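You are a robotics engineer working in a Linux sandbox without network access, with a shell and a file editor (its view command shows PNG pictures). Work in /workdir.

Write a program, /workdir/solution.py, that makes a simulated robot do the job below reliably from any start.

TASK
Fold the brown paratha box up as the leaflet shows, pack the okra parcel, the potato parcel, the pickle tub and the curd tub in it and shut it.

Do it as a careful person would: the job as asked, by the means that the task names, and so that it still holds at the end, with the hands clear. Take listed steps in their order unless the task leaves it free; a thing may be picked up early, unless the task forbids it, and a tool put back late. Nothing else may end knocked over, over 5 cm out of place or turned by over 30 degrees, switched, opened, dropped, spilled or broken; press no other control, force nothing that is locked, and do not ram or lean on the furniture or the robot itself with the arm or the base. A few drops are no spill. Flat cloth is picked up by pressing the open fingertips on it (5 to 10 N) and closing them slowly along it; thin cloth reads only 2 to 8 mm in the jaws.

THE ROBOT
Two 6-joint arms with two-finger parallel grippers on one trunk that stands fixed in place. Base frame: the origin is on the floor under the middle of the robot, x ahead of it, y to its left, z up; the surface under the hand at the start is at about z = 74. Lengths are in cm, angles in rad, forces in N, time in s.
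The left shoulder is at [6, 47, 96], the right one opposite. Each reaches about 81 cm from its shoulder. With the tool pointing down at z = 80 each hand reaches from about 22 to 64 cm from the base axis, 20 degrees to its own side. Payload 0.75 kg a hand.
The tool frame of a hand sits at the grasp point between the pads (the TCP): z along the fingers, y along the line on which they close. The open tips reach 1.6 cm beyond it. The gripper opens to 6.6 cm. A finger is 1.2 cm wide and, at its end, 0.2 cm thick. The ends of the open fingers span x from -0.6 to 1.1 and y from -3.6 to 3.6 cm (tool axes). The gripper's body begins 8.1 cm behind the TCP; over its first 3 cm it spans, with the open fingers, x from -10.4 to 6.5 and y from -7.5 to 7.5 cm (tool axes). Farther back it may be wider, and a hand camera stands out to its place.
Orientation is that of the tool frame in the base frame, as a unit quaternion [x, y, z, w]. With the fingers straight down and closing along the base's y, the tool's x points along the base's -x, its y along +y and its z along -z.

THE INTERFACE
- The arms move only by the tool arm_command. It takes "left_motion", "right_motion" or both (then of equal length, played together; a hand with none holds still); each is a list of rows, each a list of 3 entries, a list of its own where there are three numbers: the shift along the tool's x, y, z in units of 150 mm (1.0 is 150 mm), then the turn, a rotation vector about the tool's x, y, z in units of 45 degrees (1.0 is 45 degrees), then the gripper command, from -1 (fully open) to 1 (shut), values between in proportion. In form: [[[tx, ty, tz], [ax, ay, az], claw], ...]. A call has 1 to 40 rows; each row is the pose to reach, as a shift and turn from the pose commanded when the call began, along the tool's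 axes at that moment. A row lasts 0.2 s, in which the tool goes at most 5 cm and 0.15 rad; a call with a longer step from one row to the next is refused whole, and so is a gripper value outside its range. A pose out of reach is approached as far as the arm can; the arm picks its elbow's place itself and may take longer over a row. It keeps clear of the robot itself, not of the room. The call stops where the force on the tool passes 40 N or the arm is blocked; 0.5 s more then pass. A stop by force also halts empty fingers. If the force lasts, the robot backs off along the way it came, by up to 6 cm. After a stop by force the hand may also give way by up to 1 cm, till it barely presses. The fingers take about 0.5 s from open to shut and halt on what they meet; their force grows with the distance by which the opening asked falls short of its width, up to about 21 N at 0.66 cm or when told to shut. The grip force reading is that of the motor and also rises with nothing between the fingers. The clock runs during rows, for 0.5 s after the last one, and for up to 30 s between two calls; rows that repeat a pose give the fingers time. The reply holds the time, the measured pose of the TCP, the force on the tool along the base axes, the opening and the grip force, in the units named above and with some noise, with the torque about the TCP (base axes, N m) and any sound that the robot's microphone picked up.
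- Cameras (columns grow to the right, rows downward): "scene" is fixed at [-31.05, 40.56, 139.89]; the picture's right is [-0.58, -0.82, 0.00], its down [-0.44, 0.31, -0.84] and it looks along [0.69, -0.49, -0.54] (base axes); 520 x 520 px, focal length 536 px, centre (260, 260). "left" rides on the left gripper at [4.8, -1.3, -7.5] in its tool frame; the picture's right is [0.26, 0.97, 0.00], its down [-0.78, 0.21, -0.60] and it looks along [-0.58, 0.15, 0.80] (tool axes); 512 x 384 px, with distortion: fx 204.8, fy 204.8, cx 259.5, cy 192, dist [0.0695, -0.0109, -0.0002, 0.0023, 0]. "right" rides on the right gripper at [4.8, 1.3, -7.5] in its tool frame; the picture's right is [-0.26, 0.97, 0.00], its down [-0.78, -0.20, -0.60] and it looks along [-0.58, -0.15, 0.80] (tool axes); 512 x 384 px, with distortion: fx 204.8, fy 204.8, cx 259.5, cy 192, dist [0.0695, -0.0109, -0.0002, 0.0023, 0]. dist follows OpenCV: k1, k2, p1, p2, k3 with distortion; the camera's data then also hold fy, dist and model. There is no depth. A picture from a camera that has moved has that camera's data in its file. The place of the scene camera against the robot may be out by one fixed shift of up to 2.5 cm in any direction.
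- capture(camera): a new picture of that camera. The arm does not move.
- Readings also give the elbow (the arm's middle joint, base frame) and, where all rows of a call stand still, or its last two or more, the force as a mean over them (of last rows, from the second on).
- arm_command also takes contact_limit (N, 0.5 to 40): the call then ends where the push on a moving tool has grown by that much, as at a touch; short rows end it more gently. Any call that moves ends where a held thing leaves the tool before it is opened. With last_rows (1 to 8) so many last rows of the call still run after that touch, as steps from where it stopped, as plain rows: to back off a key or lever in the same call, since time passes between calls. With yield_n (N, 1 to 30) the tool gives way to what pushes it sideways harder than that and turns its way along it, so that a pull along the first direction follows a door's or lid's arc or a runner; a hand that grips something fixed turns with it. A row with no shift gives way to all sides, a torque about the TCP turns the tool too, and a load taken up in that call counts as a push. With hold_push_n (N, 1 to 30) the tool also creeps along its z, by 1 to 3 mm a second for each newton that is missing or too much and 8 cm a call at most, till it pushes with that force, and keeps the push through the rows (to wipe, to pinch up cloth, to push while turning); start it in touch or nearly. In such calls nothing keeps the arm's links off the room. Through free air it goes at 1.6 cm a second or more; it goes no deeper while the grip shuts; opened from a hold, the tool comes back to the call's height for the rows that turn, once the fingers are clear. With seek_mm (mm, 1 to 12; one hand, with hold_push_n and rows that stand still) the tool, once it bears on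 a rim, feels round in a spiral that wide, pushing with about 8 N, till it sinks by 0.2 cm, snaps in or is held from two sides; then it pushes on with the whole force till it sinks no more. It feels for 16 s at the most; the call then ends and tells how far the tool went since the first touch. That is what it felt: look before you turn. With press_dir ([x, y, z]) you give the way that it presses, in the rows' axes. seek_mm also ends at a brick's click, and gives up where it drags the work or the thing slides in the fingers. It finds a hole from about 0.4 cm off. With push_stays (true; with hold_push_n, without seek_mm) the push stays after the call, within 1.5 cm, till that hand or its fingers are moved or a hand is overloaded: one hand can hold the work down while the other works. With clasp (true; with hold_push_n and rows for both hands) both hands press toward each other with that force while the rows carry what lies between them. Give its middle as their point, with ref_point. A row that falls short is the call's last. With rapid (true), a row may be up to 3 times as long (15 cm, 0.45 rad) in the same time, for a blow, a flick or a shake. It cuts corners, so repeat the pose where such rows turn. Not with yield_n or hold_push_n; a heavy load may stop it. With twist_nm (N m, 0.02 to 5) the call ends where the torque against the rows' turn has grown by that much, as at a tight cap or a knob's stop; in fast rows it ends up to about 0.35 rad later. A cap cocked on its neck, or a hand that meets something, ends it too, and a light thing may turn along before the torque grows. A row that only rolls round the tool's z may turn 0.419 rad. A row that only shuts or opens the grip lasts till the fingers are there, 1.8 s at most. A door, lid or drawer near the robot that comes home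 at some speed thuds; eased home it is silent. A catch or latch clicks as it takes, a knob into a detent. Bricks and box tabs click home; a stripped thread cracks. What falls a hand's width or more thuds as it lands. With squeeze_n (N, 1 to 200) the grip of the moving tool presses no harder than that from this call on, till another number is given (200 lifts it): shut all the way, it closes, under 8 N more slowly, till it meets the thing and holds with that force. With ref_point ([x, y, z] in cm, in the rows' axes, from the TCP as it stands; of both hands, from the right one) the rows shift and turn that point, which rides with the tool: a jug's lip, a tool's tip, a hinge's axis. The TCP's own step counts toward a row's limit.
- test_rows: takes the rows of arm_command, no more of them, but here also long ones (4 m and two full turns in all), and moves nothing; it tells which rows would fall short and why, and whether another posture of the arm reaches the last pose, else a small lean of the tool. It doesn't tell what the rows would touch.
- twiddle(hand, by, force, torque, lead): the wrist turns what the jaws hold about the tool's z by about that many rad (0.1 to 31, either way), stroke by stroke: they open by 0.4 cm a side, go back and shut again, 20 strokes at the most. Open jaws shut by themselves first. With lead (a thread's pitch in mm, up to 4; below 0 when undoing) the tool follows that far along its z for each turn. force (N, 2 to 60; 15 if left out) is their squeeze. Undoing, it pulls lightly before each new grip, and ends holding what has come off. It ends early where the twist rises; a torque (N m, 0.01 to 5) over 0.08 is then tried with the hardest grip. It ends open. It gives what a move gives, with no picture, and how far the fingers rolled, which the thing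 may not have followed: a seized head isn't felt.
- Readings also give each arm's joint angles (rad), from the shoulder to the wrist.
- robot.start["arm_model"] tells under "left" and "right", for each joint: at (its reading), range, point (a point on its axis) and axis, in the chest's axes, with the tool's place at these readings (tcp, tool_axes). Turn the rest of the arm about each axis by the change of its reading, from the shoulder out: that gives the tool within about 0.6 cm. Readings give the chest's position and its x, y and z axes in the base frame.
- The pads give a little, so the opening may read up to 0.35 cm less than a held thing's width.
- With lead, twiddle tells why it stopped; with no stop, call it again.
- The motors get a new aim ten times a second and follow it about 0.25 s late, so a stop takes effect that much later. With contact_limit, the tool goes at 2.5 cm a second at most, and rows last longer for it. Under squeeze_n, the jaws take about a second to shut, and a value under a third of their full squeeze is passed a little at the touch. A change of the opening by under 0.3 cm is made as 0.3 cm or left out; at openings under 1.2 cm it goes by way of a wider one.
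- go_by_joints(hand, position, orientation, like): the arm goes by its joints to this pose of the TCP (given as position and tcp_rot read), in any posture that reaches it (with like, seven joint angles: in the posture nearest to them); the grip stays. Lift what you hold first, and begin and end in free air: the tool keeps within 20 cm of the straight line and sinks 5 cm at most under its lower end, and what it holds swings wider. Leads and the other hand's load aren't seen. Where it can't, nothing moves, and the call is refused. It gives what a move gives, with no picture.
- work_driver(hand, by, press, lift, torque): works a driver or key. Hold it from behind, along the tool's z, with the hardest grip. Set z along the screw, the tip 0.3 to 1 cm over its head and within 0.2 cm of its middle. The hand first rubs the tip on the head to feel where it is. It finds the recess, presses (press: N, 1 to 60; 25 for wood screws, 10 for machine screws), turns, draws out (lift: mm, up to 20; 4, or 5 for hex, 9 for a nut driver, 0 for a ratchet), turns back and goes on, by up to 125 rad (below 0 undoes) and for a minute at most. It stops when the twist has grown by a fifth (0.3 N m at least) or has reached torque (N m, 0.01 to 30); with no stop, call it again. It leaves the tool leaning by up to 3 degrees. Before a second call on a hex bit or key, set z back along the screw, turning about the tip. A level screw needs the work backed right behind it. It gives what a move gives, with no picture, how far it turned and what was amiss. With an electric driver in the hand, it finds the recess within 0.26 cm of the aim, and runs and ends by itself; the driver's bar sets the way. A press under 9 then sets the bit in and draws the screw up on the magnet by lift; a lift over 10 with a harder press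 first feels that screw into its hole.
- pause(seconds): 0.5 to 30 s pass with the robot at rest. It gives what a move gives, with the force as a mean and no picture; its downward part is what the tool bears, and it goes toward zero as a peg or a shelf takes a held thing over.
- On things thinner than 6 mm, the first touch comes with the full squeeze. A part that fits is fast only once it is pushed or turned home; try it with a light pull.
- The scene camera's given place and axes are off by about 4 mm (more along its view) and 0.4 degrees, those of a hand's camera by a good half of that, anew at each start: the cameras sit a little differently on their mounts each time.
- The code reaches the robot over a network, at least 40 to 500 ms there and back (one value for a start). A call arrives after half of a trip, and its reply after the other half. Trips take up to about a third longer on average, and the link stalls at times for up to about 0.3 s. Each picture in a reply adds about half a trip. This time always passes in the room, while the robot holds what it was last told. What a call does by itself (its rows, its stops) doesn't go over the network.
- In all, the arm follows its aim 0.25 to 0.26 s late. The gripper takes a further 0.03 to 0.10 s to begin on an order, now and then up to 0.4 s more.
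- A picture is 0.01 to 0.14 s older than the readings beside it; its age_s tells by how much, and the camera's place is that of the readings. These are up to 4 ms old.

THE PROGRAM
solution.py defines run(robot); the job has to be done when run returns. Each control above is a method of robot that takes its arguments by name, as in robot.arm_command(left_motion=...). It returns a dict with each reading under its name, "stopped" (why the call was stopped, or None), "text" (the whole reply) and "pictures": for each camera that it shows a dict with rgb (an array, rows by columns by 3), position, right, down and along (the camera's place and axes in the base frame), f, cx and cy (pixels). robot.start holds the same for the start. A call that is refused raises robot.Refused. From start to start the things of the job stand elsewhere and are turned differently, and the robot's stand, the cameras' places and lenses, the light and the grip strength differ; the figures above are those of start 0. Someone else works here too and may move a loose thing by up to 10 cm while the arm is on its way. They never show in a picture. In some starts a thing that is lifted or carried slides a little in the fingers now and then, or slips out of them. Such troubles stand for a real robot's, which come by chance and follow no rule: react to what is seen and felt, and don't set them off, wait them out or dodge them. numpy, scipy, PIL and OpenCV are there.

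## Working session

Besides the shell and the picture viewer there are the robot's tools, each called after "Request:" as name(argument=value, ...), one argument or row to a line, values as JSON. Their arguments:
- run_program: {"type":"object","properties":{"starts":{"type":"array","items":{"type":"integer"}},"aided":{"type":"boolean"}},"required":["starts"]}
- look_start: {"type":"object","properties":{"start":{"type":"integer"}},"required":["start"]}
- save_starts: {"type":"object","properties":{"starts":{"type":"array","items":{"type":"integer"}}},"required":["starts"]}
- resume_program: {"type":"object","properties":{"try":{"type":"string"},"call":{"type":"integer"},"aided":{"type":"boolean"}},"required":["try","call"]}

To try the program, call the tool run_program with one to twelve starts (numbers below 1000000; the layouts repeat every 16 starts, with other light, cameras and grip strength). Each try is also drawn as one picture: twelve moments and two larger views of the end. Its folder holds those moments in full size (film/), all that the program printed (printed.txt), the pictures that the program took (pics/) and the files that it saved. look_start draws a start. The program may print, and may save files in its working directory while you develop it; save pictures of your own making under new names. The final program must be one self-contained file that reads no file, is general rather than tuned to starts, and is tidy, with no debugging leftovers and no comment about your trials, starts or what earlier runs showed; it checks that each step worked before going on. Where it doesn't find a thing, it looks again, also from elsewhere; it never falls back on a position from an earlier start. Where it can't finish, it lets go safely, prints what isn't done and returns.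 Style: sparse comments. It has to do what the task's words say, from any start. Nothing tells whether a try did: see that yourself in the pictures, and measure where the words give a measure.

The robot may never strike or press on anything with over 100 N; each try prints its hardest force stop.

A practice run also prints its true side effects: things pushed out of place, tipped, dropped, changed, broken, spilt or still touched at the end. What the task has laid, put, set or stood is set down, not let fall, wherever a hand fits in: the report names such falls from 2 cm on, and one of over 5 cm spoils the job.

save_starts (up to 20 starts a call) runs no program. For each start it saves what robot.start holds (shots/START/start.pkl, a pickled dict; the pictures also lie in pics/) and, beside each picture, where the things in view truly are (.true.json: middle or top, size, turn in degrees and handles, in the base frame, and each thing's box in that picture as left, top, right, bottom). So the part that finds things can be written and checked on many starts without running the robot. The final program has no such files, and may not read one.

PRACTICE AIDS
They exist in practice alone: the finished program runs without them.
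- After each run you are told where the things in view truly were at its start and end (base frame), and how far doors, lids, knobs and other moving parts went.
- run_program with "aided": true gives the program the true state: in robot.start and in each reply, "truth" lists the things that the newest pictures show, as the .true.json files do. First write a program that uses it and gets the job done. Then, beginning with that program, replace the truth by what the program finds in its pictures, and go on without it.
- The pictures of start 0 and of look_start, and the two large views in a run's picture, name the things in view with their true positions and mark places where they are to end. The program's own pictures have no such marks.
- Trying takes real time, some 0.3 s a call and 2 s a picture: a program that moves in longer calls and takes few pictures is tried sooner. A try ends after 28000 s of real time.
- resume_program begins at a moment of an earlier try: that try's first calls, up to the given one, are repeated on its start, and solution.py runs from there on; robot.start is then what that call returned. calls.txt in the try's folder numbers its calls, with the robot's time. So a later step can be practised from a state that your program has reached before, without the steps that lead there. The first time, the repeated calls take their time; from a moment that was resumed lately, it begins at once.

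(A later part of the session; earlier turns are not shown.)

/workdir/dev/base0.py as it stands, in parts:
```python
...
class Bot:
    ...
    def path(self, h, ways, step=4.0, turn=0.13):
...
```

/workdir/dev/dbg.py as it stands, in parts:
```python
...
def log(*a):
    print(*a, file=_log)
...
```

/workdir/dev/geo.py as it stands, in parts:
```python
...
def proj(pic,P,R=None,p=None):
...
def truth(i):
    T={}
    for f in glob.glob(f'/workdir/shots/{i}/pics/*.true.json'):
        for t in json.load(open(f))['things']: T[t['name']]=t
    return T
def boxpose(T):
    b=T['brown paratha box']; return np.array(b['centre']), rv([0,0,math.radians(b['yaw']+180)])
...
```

```bash
cd /workdir; cat dev/bundle.py dev/geo.py dev/cal3.py dev/mk.sh dev/lg.sh; cat dev/e14.py dev/e17.py dev/e18.py dev/e19.py; ls runs | tail -8; ls runs/038_start1
```

```text
from geo import *
from scipy.ndimage import map_coordinates, gaussian_filter, gaussian_filter1d
P0=dict(sx=14.8,ey=15.6,ecx=13.7,ecy=13.8,ex=9.75,eh=9.7,iy=20.6,ix=9.1,ty=20.85,t0=3.6,t1=7.1,ly=-15.3,lx=9.3,fx=13.7,fy0=-20.6,fy1=-32.2,fy2=-34.1,lf=-34.4,gx0=9.0,gx1=7.7,gy=-38.9,sy=9.6,s0=3.55,s1=7.15,wy=15.38,bey=-15.6,a1x=10.6,a1y=-16.0,a2x=12.1,a2y=-17.7,slit=9.65,bslit=9.65)
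def edges(p):
    g=type('G',(),p)
    E=[]
    for s in (1,-1):
        def add(k,*pts):
            pts=[(s*x,y) for x,y in pts]
            for a,b in zip(pts,pts[1:]): E.append((k,a,b) if s>0 else (k,b,a))
        # counter-clockwise: card on the left
        add('cut',(0,g.gy),(g.gx1,g.gy),(g.gx0,g.lf))
        add('cut',(g.lx,g.fy2),(g.fx,g.fy1),(g.fx,g.fy0))
        add('cut',(g.a2x,g.a2y),(g.a1x,g.a1y))
        add('cut',(11.5,g.bey),(g.ecx,g.bey),(g.sx,-g.ecy),(g.sx,0),(g.sx,g.ecy),(g.ecx,g.ey),(g.ex,g.ey))
        add('cut',(g.ix,15.9),(g.ix,g.iy),(g.t1+.2,g.iy))
        add('cut',(g.t1-.2,g.ty),(g.t0+.2,g.ty))
        add('cut',(g.t0-.2,g.iy),(0,g.iy))
        add('crease',(9.6,-9),(9.6,0),(9.6,9))
        add('crease',(0,-9.95),(9,-9.95))
        add('crease',(0,9.95),(3,9.95))
        add('crease',(0,g.wy),(9,g.wy))
        add('crease',(0,g.ly),(9,g.ly))
        add('crease',(0,g.lf),(8.5,g.lf))
        add('crease',(g.lx,-17),(g.lx,-33))
        add('crease',(10.3,g.eh),(14.5,g.eh))
        add('crease',(10.3,-g.eh),(14.5,-g.eh))
        add('slit',(g.s0+.3,g.sy),(g.s1-.3,g.sy))
        add('slit',(g.slit,10.3),(g.slit,15))
        add('slit',(g.bslit,-10.3),(g.bslit,-15))
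    return E
N=[max(2,int(np.hypot(a[0]-b[0],a[1]-b[1])/0.5)) for k,a,b in edges(P0)]
def samples(p):
    P=[];T=[];K=[]
    for (k,a,b),n in zip(edges(p),N):
        a=np.array(a);b=np.array(b)
        t=(np.arange(n)+.5)/n*0.9+0.05
        P.append(a+t[:,None]*(b-a)); T+=[(b-a)/np.linalg.norm(b-a)]*n; K+=[k]*n
    P=np.vstack(P);T=np.array(T)
    return np.c_[P,0*P[:,0]+0.1],np.c_[T,0*T[:,0]],np.array(K)
def measure(pic,R,p,par,w):
    P,T,K=samples(par)
    uv=proj(pic,P,R,p); out=np.cross(T,[0,0,1])
    t=proj(pic,P+0.05*T,R,p)-uv; t/=np.linalg.norm(t,axis=1)[:,None]+1e-9
    n=np.c_[t[:,1],-t[:,0]]; n*=np.sign(np.sum(n*(proj(pic,P+0.05*out,R,p)-uv),1))[:,None]
    im=pic['rgb'].astype(float); h,wd=im.shape[:2]
    s=np.arange(-w-4,w+4.01,.25)
    prof=0
    for o in (-1,0,1):
        q=uv[:,None]+s[None,:,None]*n[:,None]+o*t[:,None]
        prof=prof+np.stack([map_coordinates(im[...,c],[q[...,1],q[...,0]],order=1,mode='nearest') for c in range(3)],-1)/3
    red=prof[...,0]-prof[...,2]; lum=prof.mean(-1)
    card=(red>0.3*prof[...,0])&(prof[...,0]>60)
    sc=-gaussian_filter1d(prof[...,0],3,axis=1,order=1)*4
    sc2=gaussian_filter1d(lum,6,axis=1,order=2)*16*10
    S=np.where((K=='cut')[:,None],sc*(np.roll(card,12,1)&~np.roll(card,-12,1)&(np.roll(lum,-12,1)>42)),sc2*(np.roll(card,15,1)&np.roll(card,-15,1)))
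    S[:,:16]=0;S[:,-16:]=0
    j=S.argmax(1); ok=(S.max(1)>5)&(uv[:,0]>5)&(uv[:,0]<wd-5)&(uv[:,1]>5)&(uv[:,1]<h-5)
    return uv+s[j][:,None]*n,n,ok
def fit(pic,R,p,par,ws=(25,25,18,12,8,5,3,2)):
    P,T,K=samples(par)
    for w in ws:
        q,n,ok=measure(pic,R,p,par,w)
        if w>10: ok&=K=='cut'
        def res(x): return np.r_[np.sum((proj(pic,P[ok],rv(x[:3])@R,p+x[3:])-q[ok])*n[ok],1),x[:3]*3*w,x[3:]*.05*w]
        r=least_squares(res,np.zeros(6),loss='cauchy',f_scale=max(.5,w/4))
        R=rv(r.x[:3])@R;p=p+r.x[3:]
    return R,p,np.median(np.abs(r.fun)),ok.sum()
if __name__=='__main__':
    c,B=boxpose(truth(1)); V=[]
    for a in ['a0','a3','a4','a5','a6','a7','a8']:
        d=pickle.load(open(f'../runs/003_start1/{a}.pkl','rb')); pic=d['pic']
        R0,p0=camRp(pic); R,p,m,n=fit(pic,B.T@R0,B.T@(p0-c),P0)
        Rw,pw=B@R,B@p+c; E=Rw@R0.T
        tcp=p0+R0@np.array([0,-.5,8.98])
        print(a,'rot',np.degrees(logr(E)),'cam',pw-p0,'tcp',pw+E@(tcp-p0)-tcp,'%.2f'%m,n)
        V.append([pic,R,p])
    for i in (2,3,4,6,8,13,15):
        pic=pickle.load(open(f'../shots/{i}/start.pkl','rb'))['pictures']['scene']; c,B=boxpose(truth(i))
        R0,p0=camRp(pic); R,p,m,n=fit(pic,B.T@R0,B.T@(p0-c),P0)
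        print(i,'rot',np.degrees(logr(B@R@R0.T)),'cam',B@p+c-p0,'%.2f'%m,n)
        if m<.6: V.append([pic,R,p])
    par=dict(P0); keys=list(par)
    for it in range(3):
        M=[measure(pic,R,p,par,2.5) for pic,R,p in V]
        def res(x):
            P,T,K=samples({k:par[k]+x[i] for i,k in enumerate(keys)}); o=[x[:len(keys)]*2]
            for j,((pic,R,p),(q,n,ok)) in enumerate(zip(V,M)):
                y=x[len(keys)+6*j:][:6]
                o.append(np.sum((proj(pic,P[ok],rv(y[:3])@R,p+y[3:])-q[ok])*n[ok],1))
            return np.concatenate(o)
        r=least_squares(res,np.zeros(len(keys)+6*len(V)),loss='cauchy',f_scale=.5,max_nfev=15)
        par={k:par[k]+r.x[i] for i,k in enumerate(keys)}
        for j,v in enumerate(V):
            y=r.x[len(keys)+6*j:][:6]; v[1]=rv(y[:3])@v[1]; v[2]=v[2]+y[3:]
        print(np.median(np.abs(r.fun)),{k:round(float(v),2) for k,v in par.items()})
    ims=[]
    for j in (4,3):
        pic,R,p=V[j]; yr=(-42,-8) if j==3 else (-10,24)
        im=rect(pic,np.zeros(3),np.eye(3),R,p,s=22,xr=(-16,16),yr=yr)
        for q in samples(par)[0]: cv2.circle(im,(int((yr[1]-q[1])*22+.5),int((16-q[0])*22+.5)),0,(255,0,0),1)
        ims.append(im)
    cv2.imwrite('../v/m.png',np.hstack(ims))
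import numpy as np, cv2, pickle, json, glob, math
from scipy.spatial.transform import Rotation as Rot
from scipy.optimize import least_squares
np.set_printoptions(precision=2, suppress=True, linewidth=160)
def rv(v): return Rot.from_rotvec(v).as_matrix()
def logr(R): return Rot.from_matrix(R).as_rotvec()
def camRp(pic):
    R=np.array([pic['right'],pic['down'],pic['along']],float).T
    u,_,vt=np.linalg.svd(R)
    return u@vt, np.array(pic['position'],float)
def proj(pic,P,R=None,p=None):
    if R is None: R,p=camRp(pic)
    Q=(np.asarray(P,float)-p)@R
    x=Q[...,0]/Q[...,2]; y=Q[...,1]/Q[...,2]
    if 'dist' in pic:
        k1,k2,p1,p2,k3=pic['dist']; r2=x*x+y*y; r2=np.minimum(r2,4); g=1+k1*r2+k2*r2**2+k3*r2**3
        x,y=x*g+2*p1*x*y+p2*(r2+2*x*x), y*g+p1*(r2+2*y*y)+2*p2*x*y
    uv=np.stack([pic['f']*x+pic['cx'],pic.get('fy',pic['f'])*y+pic['cy']],-1)
    uv[Q[...,2]<0.1]=-1e4
    return uv
def truth(i):
    T={}
    for f in glob.glob(f'/workdir/shots/{i}/pics/*.true.json'):
        for t in json.load(open(f))['things']: T[t['name']]=t
    return T
def boxpose(T):
    b=T['brown paratha box']; return np.array(b['centre']), rv([0,0,math.radians(b['yaw']+180)])
def rect(pic,c,B,R=None,p=None,s=16,xr=(-18,18),yr=(-44,24)):
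    # image: columns = -Y.. (front on the left), rows = X far on top
    Y,X=np.meshgrid(np.arange(yr[1],yr[0],-1/s),np.arange(xr[1],xr[0],-1/s))
    P=c+np.stack([X,Y,0*X+0.1],-1)@B.T
    uv=proj(pic,P,R,p).astype(np.float32)
    return cv2.remap(pic['rgb'],uv[...,0],uv[...,1],cv2.INTER_CUBIC)[:,:,::-1].copy()
def grid(im,s=16,xr=(-18,18),yr=(-44,24)):
    for y in range(-40,24,5):
        u=int(round((yr[1]-y)*s)); im[::6,u]=(255,255,0); cv2.putText(im,str(y),(u+2,12),0,0.4,(255,255,0),1)
    for x in range(-15,16,5):
        v=int(round((xr[1]-x)*s)); im[v,::6]=(255,255,0); cv2.putText(im,str(x),(2,v-2),0,0.4,(255,255,0),1)
    return im
from geo import *
exec(open('cal2.py').read().split('for d in D')[0])
D=[d for i,d in enumerate(pickle.load(open('cal2.pkl','rb'))) if i!=25]
def grav(q):
    p,R,A,P=fk(q)
    ms=[(0.8,(P[1]+P[2])/2,1),(0.7,(P[2]+P[4])/2,2),(0.9,p-R[:,2]*12,5)]
    return np.array([sum(w*np.dot(A[i],np.cross(c-P[i],[0,0,-.0981])) for w,c,k in ms if k>=i) for i in range(6)])
for d in D: d['g']=grav(d['q'][idx]); d['fk']=fk(d['q'][idx])
def model(x,d,use):
    x=x*use
    q=d['q'][idx]; p0,R0=d['fk'][:2]
    p,R,_,_=fk(q+x[:6]+x[18:24]*d['g']+x[24:30]*np.tanh(d['g']/0.05))
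    p=p+R@x[12:15]; R=R@rv(x[15:18])
    c=np.array([32.5,-30.1,74]); W=rv(x[9:12]); p=c+W@(p-c)+x[6:9]; R=W@R
    return np.r_[p-p0-d['dt'],15*logr(R@R0.T@d['E'].T)]
for name,ii in [('q',range(6)),('q+yaw+shift',[*range(9),11]),('+tool',[*range(9),11,*range(12,18)]),('+world',range(18)),('q+y+s+tool+grav',[*range(9),11,*range(12,24)]),('all',range(30))]:
    use=np.zeros(30); use[list(ii)]=1
    r=least_squares(lambda x:np.r_[np.concatenate([model(x,d,use) for d in D]),x*0.05],np.zeros(30))
    e=r.fun[:-30].reshape(-1,6); x=r.x
    print(name,'rms pos',e[:,:3].std(0),'rot deg',np.degrees(e[:,3:].std(0)/15),'max',np.abs(e[:,:3]).max().round(2))
    print('   dq',np.degrees(x[:6]),'shift',x[6:9],'W',np.degrees(x[9:12]),'tool',x[12:15],np.degrees(x[15:18]),'grav',np.degrees(x[18:24]),'bl',np.degrees(x[24:]))
#!/bin/bash
cd /workdir/dev; cat "$@" > ../solution.py; python3 -m py_compile ../solution.py
#!/bin/bash
d=$(ls -d /workdir/runs/*/ | tail -${2:-1} | head -1); echo $d
sed -e 's/  */ /g' -e 's/\[ /[/g' -e 's/ \]/]/g' $d/log.txt | grep -E "${1:-.}" | cut -c1-${W:-220}
def run(robot):
    r = DRig(robot); h = "right"
    r.arms[h].error = ERR1
    r.move("left", ((25, 30, 105), DOWN))
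    F = Folder(r, h)
    fold(r, F, "left side", (9.6, 2, 0), (1, 0, 0), 1, 5.19, 152, 75)
    place(r, F, 37.5, -27, 0)
    fold(r, F, "right side", (-9.6, 2, 0), (-1, 0, 0), -1, 5.19, 152, 75, look="right")
    r.state("scene")
def run(robot):
    r = resumed(robot, "034_start1"); h = "right"
    r.arms[h].error = ERR1
    F = Folder(r, h)
    r.state()
    ear(r, F, -1, 1, -1)
    ear(r, F, -1, -1, 1)
    place(r, F, 37, -27, 0)
    r.state()
    ear(r, F, 1, 1, -1)
    ear(r, F, 1, -1, 1)
    r.move(h, ((35, -50, 95), DOWN))
    r.state("scene")
def run(robot):
    r = resumed(robot, "036_start1"); h = "right"
    r.arms[h].error = ERR1
    F = Folder(r, h)
    fold(r, F, "inner wall", (-2, 15.375, 0), (0, 1, 0), -1, 5.315, 152, 65, softer=0.5, rest=lambda: now(r, "inner wall") + now(r, "wall top"), look="right")
    r.state("scene")
def run(robot):
    r = resumed(robot, "037_start1"); h = "right"
    r.arms[h].error = ERR1
    F = Folder(r, h)
    for i in range(4):
        k = crease(r, "front wall", (-2, 9.95, 0), (0, 1, 0), -1, look="right")
        a = now(r, "front wall"); c = a + now(r, "inner wall") + now(r, "wall top")
        if a > 40 or (i > 1 and a < 2): break
        F.stroke(k, 5.72, a, 92, overhang=max(0, 5.1 * math.cos(math.radians(c + 2))), rim=5.1)
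    r.state("scene")
033_start1
034_start1
035_start1
036_start1
037_start1
038_start1
039_start1
040_start1
calls.txt
film
film.png
log.txt
p299.pkl
p320.pkl
p332.pkl
p347.pkl
p348.pkl
pics
printed.txt
solution.py
trace.pkl
```

View /workdir/start0/pics/000_scene.png

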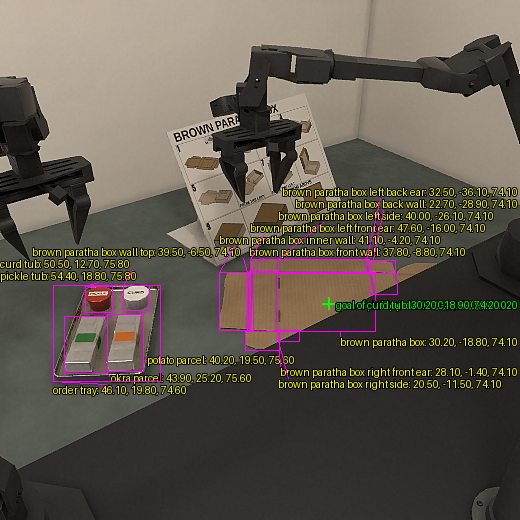

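View /workdir/v/leaf13.png

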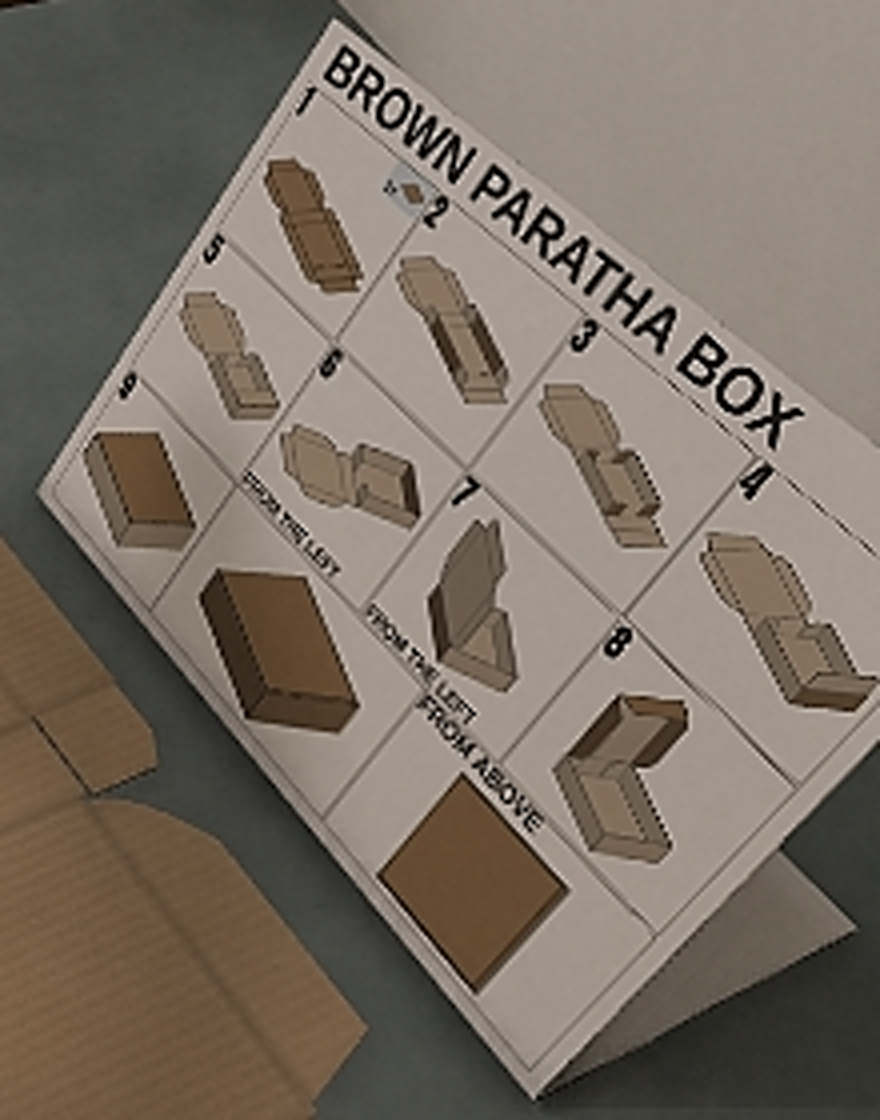

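```bash
cd /workdir; cat dev/mont.py; ls shots/0/pics; python3 - <<'EOF'
import pickle, cv2, numpy as np
ims=[]
for i in range(16):
    s=pickle.load(open(f'shots/{i}/start.pkl','rb'))
    im=s['pictures']['right']['rgb'][::-1,::-1,::-1]
    im=cv2.resize(np.ascontiguousarray(im),None,fx=.6,fy=.6,interpolation=cv2.INTER_AREA)
    cv2.putText(im,str(i),(4,16),0,.6,(0,255,255),1)
    ims.append(im)
    print(i,np.round(s['right_position']),np.round(s['left_position']))
cv2.imwrite('v/m.png',np.vstack([np.hstack(ims[r*4:r*4+4]) for r in range(4)]))
print({k:v for k,v in s['pictures']['right'].items() if k!='rgb'})
EOF
```

```text
#!/usr/bin/env python3
"""mont.py out cols scale files... (png or pkl); env ROT=1 rotates hand pictures"""
import sys, cv2, pickle, os, numpy as np
out, cols, sc = sys.argv[1], int(sys.argv[2]), float(sys.argv[3])
ims=[]
for f in sys.argv[4:]:
    im = pickle.load(open(f,'rb'))['pic']['rgb'][:,:,::-1].copy() if f.endswith('.pkl') else cv2.imread(f)
    if os.environ.get('ROT') and im.shape[0]==384: im=im[::-1,::-1].copy()
    if os.environ.get('CROP'):
        x0,y0,x1,y1=map(int,os.environ['CROP'].split(','))
        im=im[y0:y1,x0:x1].copy()
    im=cv2.resize(im,None,fx=sc,fy=sc,interpolation=cv2.INTER_CUBIC if sc>1 else cv2.INTER_AREA)
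    cv2.putText(im,os.path.basename(f)[:-4],(3,13),cv2.FONT_HERSHEY_SIMPLEX,0.45,(0,255,255),1)
    ims.append(im)
h=max(i.shape[0] for i in ims); w=max(i.shape[1] for i in ims)
rows=(len(ims)+cols-1)//cols
W=np.zeros((rows*h,cols*w,3),np.uint8)
for k,i in enumerate(ims): W[k//cols*h:k//cols*h+i.shape[0],k%cols*w:k%cols*w+i.shape[1]]=i
cv2.imwrite(out,W)
000_left.json
000_left.png
000_left.true.json
000_right.json
000_right.png
000_right.true.json
000_scene.json
000_scene.png
000_scene.true.json
0 [ 35.  -5. 101.] [ 37.  28. 101.]
1 [ 37. -27.  98.] [ 28.   6. 104.]
2 [ 33. -31. 106.] [ 35.   4. 100.]
3 [ 38. -31. 100.] [ 35.   6. 100.]
4 [ 31. -18. 107.] [ 32.  15. 102.]
5 [ 36. -21. 101.] [ 34.  10. 100.]
6 [ 28.  -9. 107.] [40. 23. 99.]
7 [ 32. -16. 103.] [34.  9. 97.]
8 [ 29.  -4. 104.] [ 35.  22. 104.]
9 [ 32. -14. 105.] [39. 15. 97.]
10 [ 36. -21. 103.] [39. 15. 97.]
11 [ 40. -12.  97.] [ 26.  12. 107.]
12 [ 35.  -4. 103.] [ 37.  25. 101.]
13 [ 28.  -7. 107.] [ 37.  30. 106.]
14 [ 40. -22.  98.] [ 32.  14. 102.]
15 [ 33. -12. 103.] [ 39.  24. 104.]
{'position': array([ 28.55, -10.26, 110.23]), 'right': array([ 0.2533,  0.9672, -0.0162]), 'down': array([ 0.781 , -0.1946,  0.5934]), 'along': array([ 0.5709, -0.163 , -0.8047]), 'f': 204.8, 'cx': 259.5, 'cy': 192.0, 'fy': 204.8, 'dist': array([ 0.0695, -0.0109, -0.0002,  0.0023,  0.    ]), 'model': 'radial', 'age_s': 0.045}
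```

View /workdir/v/m.png

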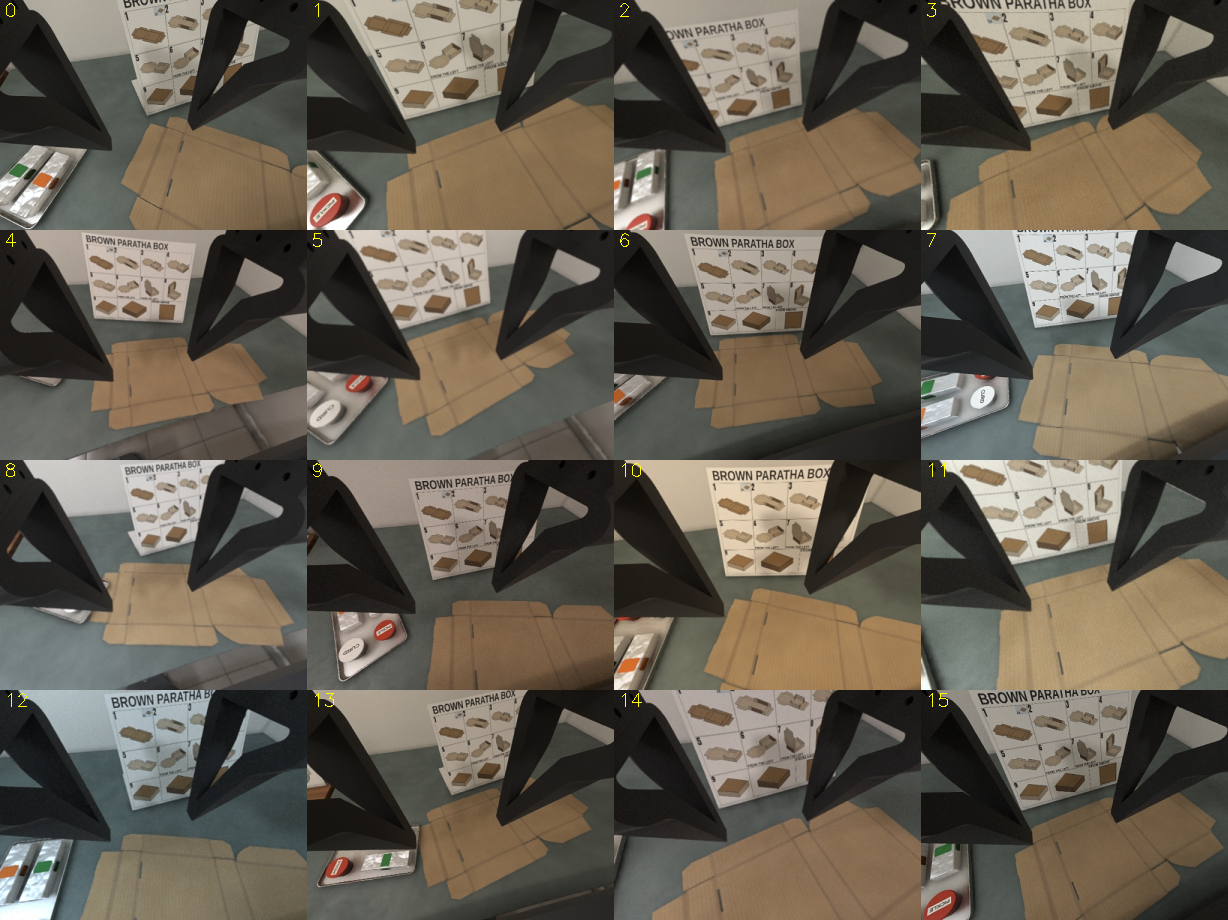

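```bash
cd /workdir; python3 - <<'EOF'
import pickle, glob, numpy as np
for f in sorted(glob.glob('runs/03[4-9]*/p*.pkl')+glob.glob('runs/040*/p*.pkl')):
    d=pickle.load(open(f,'rb'))
    if d['pic']['camera']!='scene': print(f[5:8],f.split('/')[-1][:-4],np.round(d['pic']['position']),round(d['pic']['gap'],1),end=' | ')
EOF
ROT=1 python3 dev/mont.py v/m.png 2 1.4 runs/038_start1/p320.pkl runs/038_start1/p347.pkl $(ls runs/035_start1/p*.pkl | sed -n '2p;6p')
```

```text
034 p068 [ 48. -28.  91.] 5.0 | 034 p080 [ 27. -29.  91.] 6.5 | 034 p093 [ 27. -29.  92.] 6.5 | 034 p110 [ 27. -29.  92.] 6.5 | 034 p124 [ 27. -29.  91.] 6.5 | 034 p144 [ 29. -29.  91.] 6.5 | 035 p157 [ 29. -16.  91.] 6.1 | 035 p169 [ 27. -33.  91.] 6.2 | 035 p192 [ 40. -14.  91.] 6.1 | 035 p203 [ 43. -35.  91.] 6.1 | 036 p222 [ 46. -34.  92.] 5.0 | 036 p236 [ 31. -13.  91.] 6.6 | 036 p249 [ 31. -13.  91.] 6.3 | 037 p249 [ 31. -13.  91.] 6.3 | 037 p264 [ 31. -12.  91.] 6.5 | 037 p280 [ 31. -13.  91.] 6.5 | 037 p299 [ 30. -15.  91.] 6.5 | 038 p299 [ 30. -15.  91.] 6.5 | 038 p320 [ 31. -19.  94.] 6.5 | 038 p332 [ 31. -20.  94.] 6.5 | 038 p347 [ 31. -21.  94.] 6.5 | 039 p347 [ 31. -21.  94.] 6.5 | 039 p368 [ 33. -25.  85.] 4.3 | 039 p371 [ 33. -25.  93.] 4.3 | 040 p392 [ 34. -26.  84.] 1.1 | 040 p395 [ 33. -26.  93.] 3.6 | 
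```

View /workdir/v/m.png

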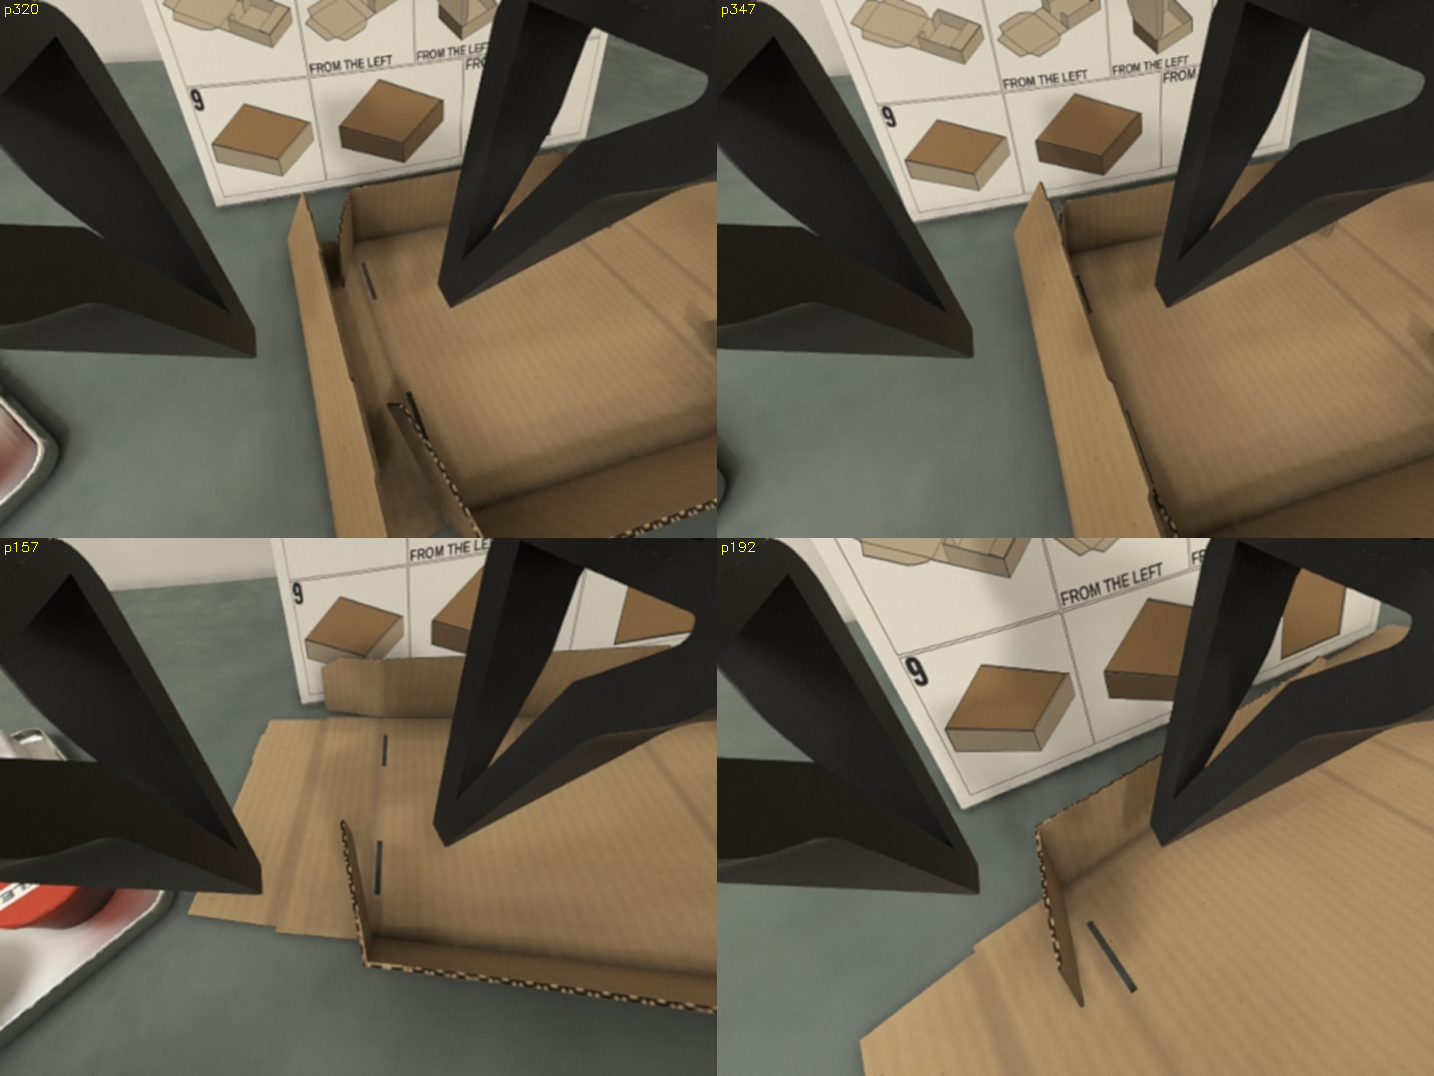

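```bash
cd /workdir; python3 - <<'EOF'
import pickle, cv2, numpy as np, sys
sys.path.insert(0,'dev')
from geo import *
S=[pickle.load(open(f'shots/{i}/start.pkl','rb')) for i in range(16)]
out=[]
for h in ('left','right'):
    L=np.stack([s['pictures'][h]['rgb'].mean(-1) for s in S])
    m=(np.sort(L,0)[-3]<62).astype(np.uint8)
    m=cv2.morphologyEx(m,cv2.MORPH_OPEN,np.ones((5,5)))
    cs,_=cv2.findContours(m,cv2.RETR_EXTERNAL,cv2.CHAIN_APPROX_SIMPLE)
    for c in cs:
        if cv2.contourArea(c)>500: print(h,cv2.approxPolyDP(cv2.convexHull(c),4,True).reshape(-1,2).tolist())
    out.append(L.mean(0))
cv2.imwrite('v/m.png',np.hstack(out)*1.5)
for i,s in enumerate(S):
    c,B=boxpose(truth(i)); line='%2d'%i
    for h in ('right','left','scene'):
        pic=s['pictures'][h]; im=pic['rgb'].astype(float)+4
        u=np.log(im[...,0]/im[...,1]); v=np.log(im[...,1]/im[...,2]); l=im.mean(-1)
        X,Y=np.meshgrid(np.arange(-7,7.),np.arange(-25,15.)); uv=proj(pic,c+np.stack([X,Y,0*X],-1).reshape(-1,3)@B.T).astype(int)
        uv=uv[(uv>0).all(1)&(uv[:,0]<im.shape[1])&(uv[:,1]<im.shape[0])]
        k=(uv[:,1],uv[:,0]); ok=(l[k]>60)&(u[k]+v[k]>0.25)
        line+=' | '+h[0]+(' card %.2f %.2f %3.0f'%(np.median(u[k][ok]),np.median(v[k][ok]),np.median(l[k][ok])) if ok.sum()>20 else ' '*19)
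        if h=='right':
            t=(u<-0.02)&(l>35)&(l<130); line+=' table %.2f %.2f %3.0f'%(np.median(u[t]),np.median(v[t]),np.median(l[t]))
    print(line)
EOF
```

```text
left [[326, 171], [336, 169], [511, 252], [511, 383], [389, 383], [370, 370], [333, 236], [323, 181]]
left [[185, 132], [185, 148], [173, 175], [72, 343], [32, 380], [0, 383], [0, 141]]
right [[191, 170], [188, 225], [153, 368], [139, 383], [0, 383], [0, 258]]
right [[331, 134], [509, 146], [511, 383], [481, 376], [449, 348], [332, 150]]
 0 | r card 0.19 0.30 114 table -0.07 0.08  88 | l                    | s card 0.23 0.33 110
 1 | r card 0.20 0.33 113 table -0.05 0.10  87 | l card 0.23 0.35  88 | s card 0.23 0.37 105
 2 | r card 0.21 0.32 115 table -0.04 0.09  81 | l card 0.24 0.32 103 | s card 0.20 0.29 118
 3 | r card 0.20 0.35 119 table -0.05 0.13  85 | l card 0.21 0.29 118 | s card 0.25 0.37 104
 4 | r card 0.23 0.30 116 table -0.03 0.06  95 | l card 0.23 0.30 126 | s card 0.23 0.31 102
 5 | r card 0.20 0.30 125 table -0.04 0.07  95 | l card 0.18 0.29 134 | s card 0.18 0.30 110
 6 | r card 0.22 0.32 102 table -0.04 0.08  74 | l card 0.20 0.31 105 | s card 0.23 0.32 121
 7 | r card 0.12 0.24 138 table -0.10 0.00  91 | l card 0.17 0.25 153 | s card 0.14 0.25 151
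 8 | r card 0.16 0.24 137 table -0.08 0.01 107 | l card 0.19 0.25 116 | s card 0.19 0.22 116
 9 | r card 0.25 0.31  98 table -0.03 0.09  82 | l                    | s card 0.23 0.32 107
10 | r card 0.24 0.39 130 table -0.02 0.18  91 | l                    | s card 0.17 0.34 159
11 | r card 0.15 0.29 146 table -0.07 0.07  98 | l card 0.17 0.30 127 | s card 0.19 0.29 125
12 | r card 0.08 0.20 117 table -0.16 -0.02  80 | l                    | s card 0.22 0.31 107
13 | r card 0.23 0.33 102 table -0.03 0.10  78 | l card 0.20 0.31 113 | s card 0.23 0.29 102
14 | r card 0.21 0.27 114 table -0.04 0.04  89 | l card 0.19 0.25 114 | s                   
15 | r card 0.19 0.30  97 table -0.06 0.08  67 | l                    | s card 0.19 0.31 100[ WARN:0@0.591] global loadsave.cpp:1063 imwrite_ Unsupported depth image for selected encoder is fallbacked to CV_8U.
```

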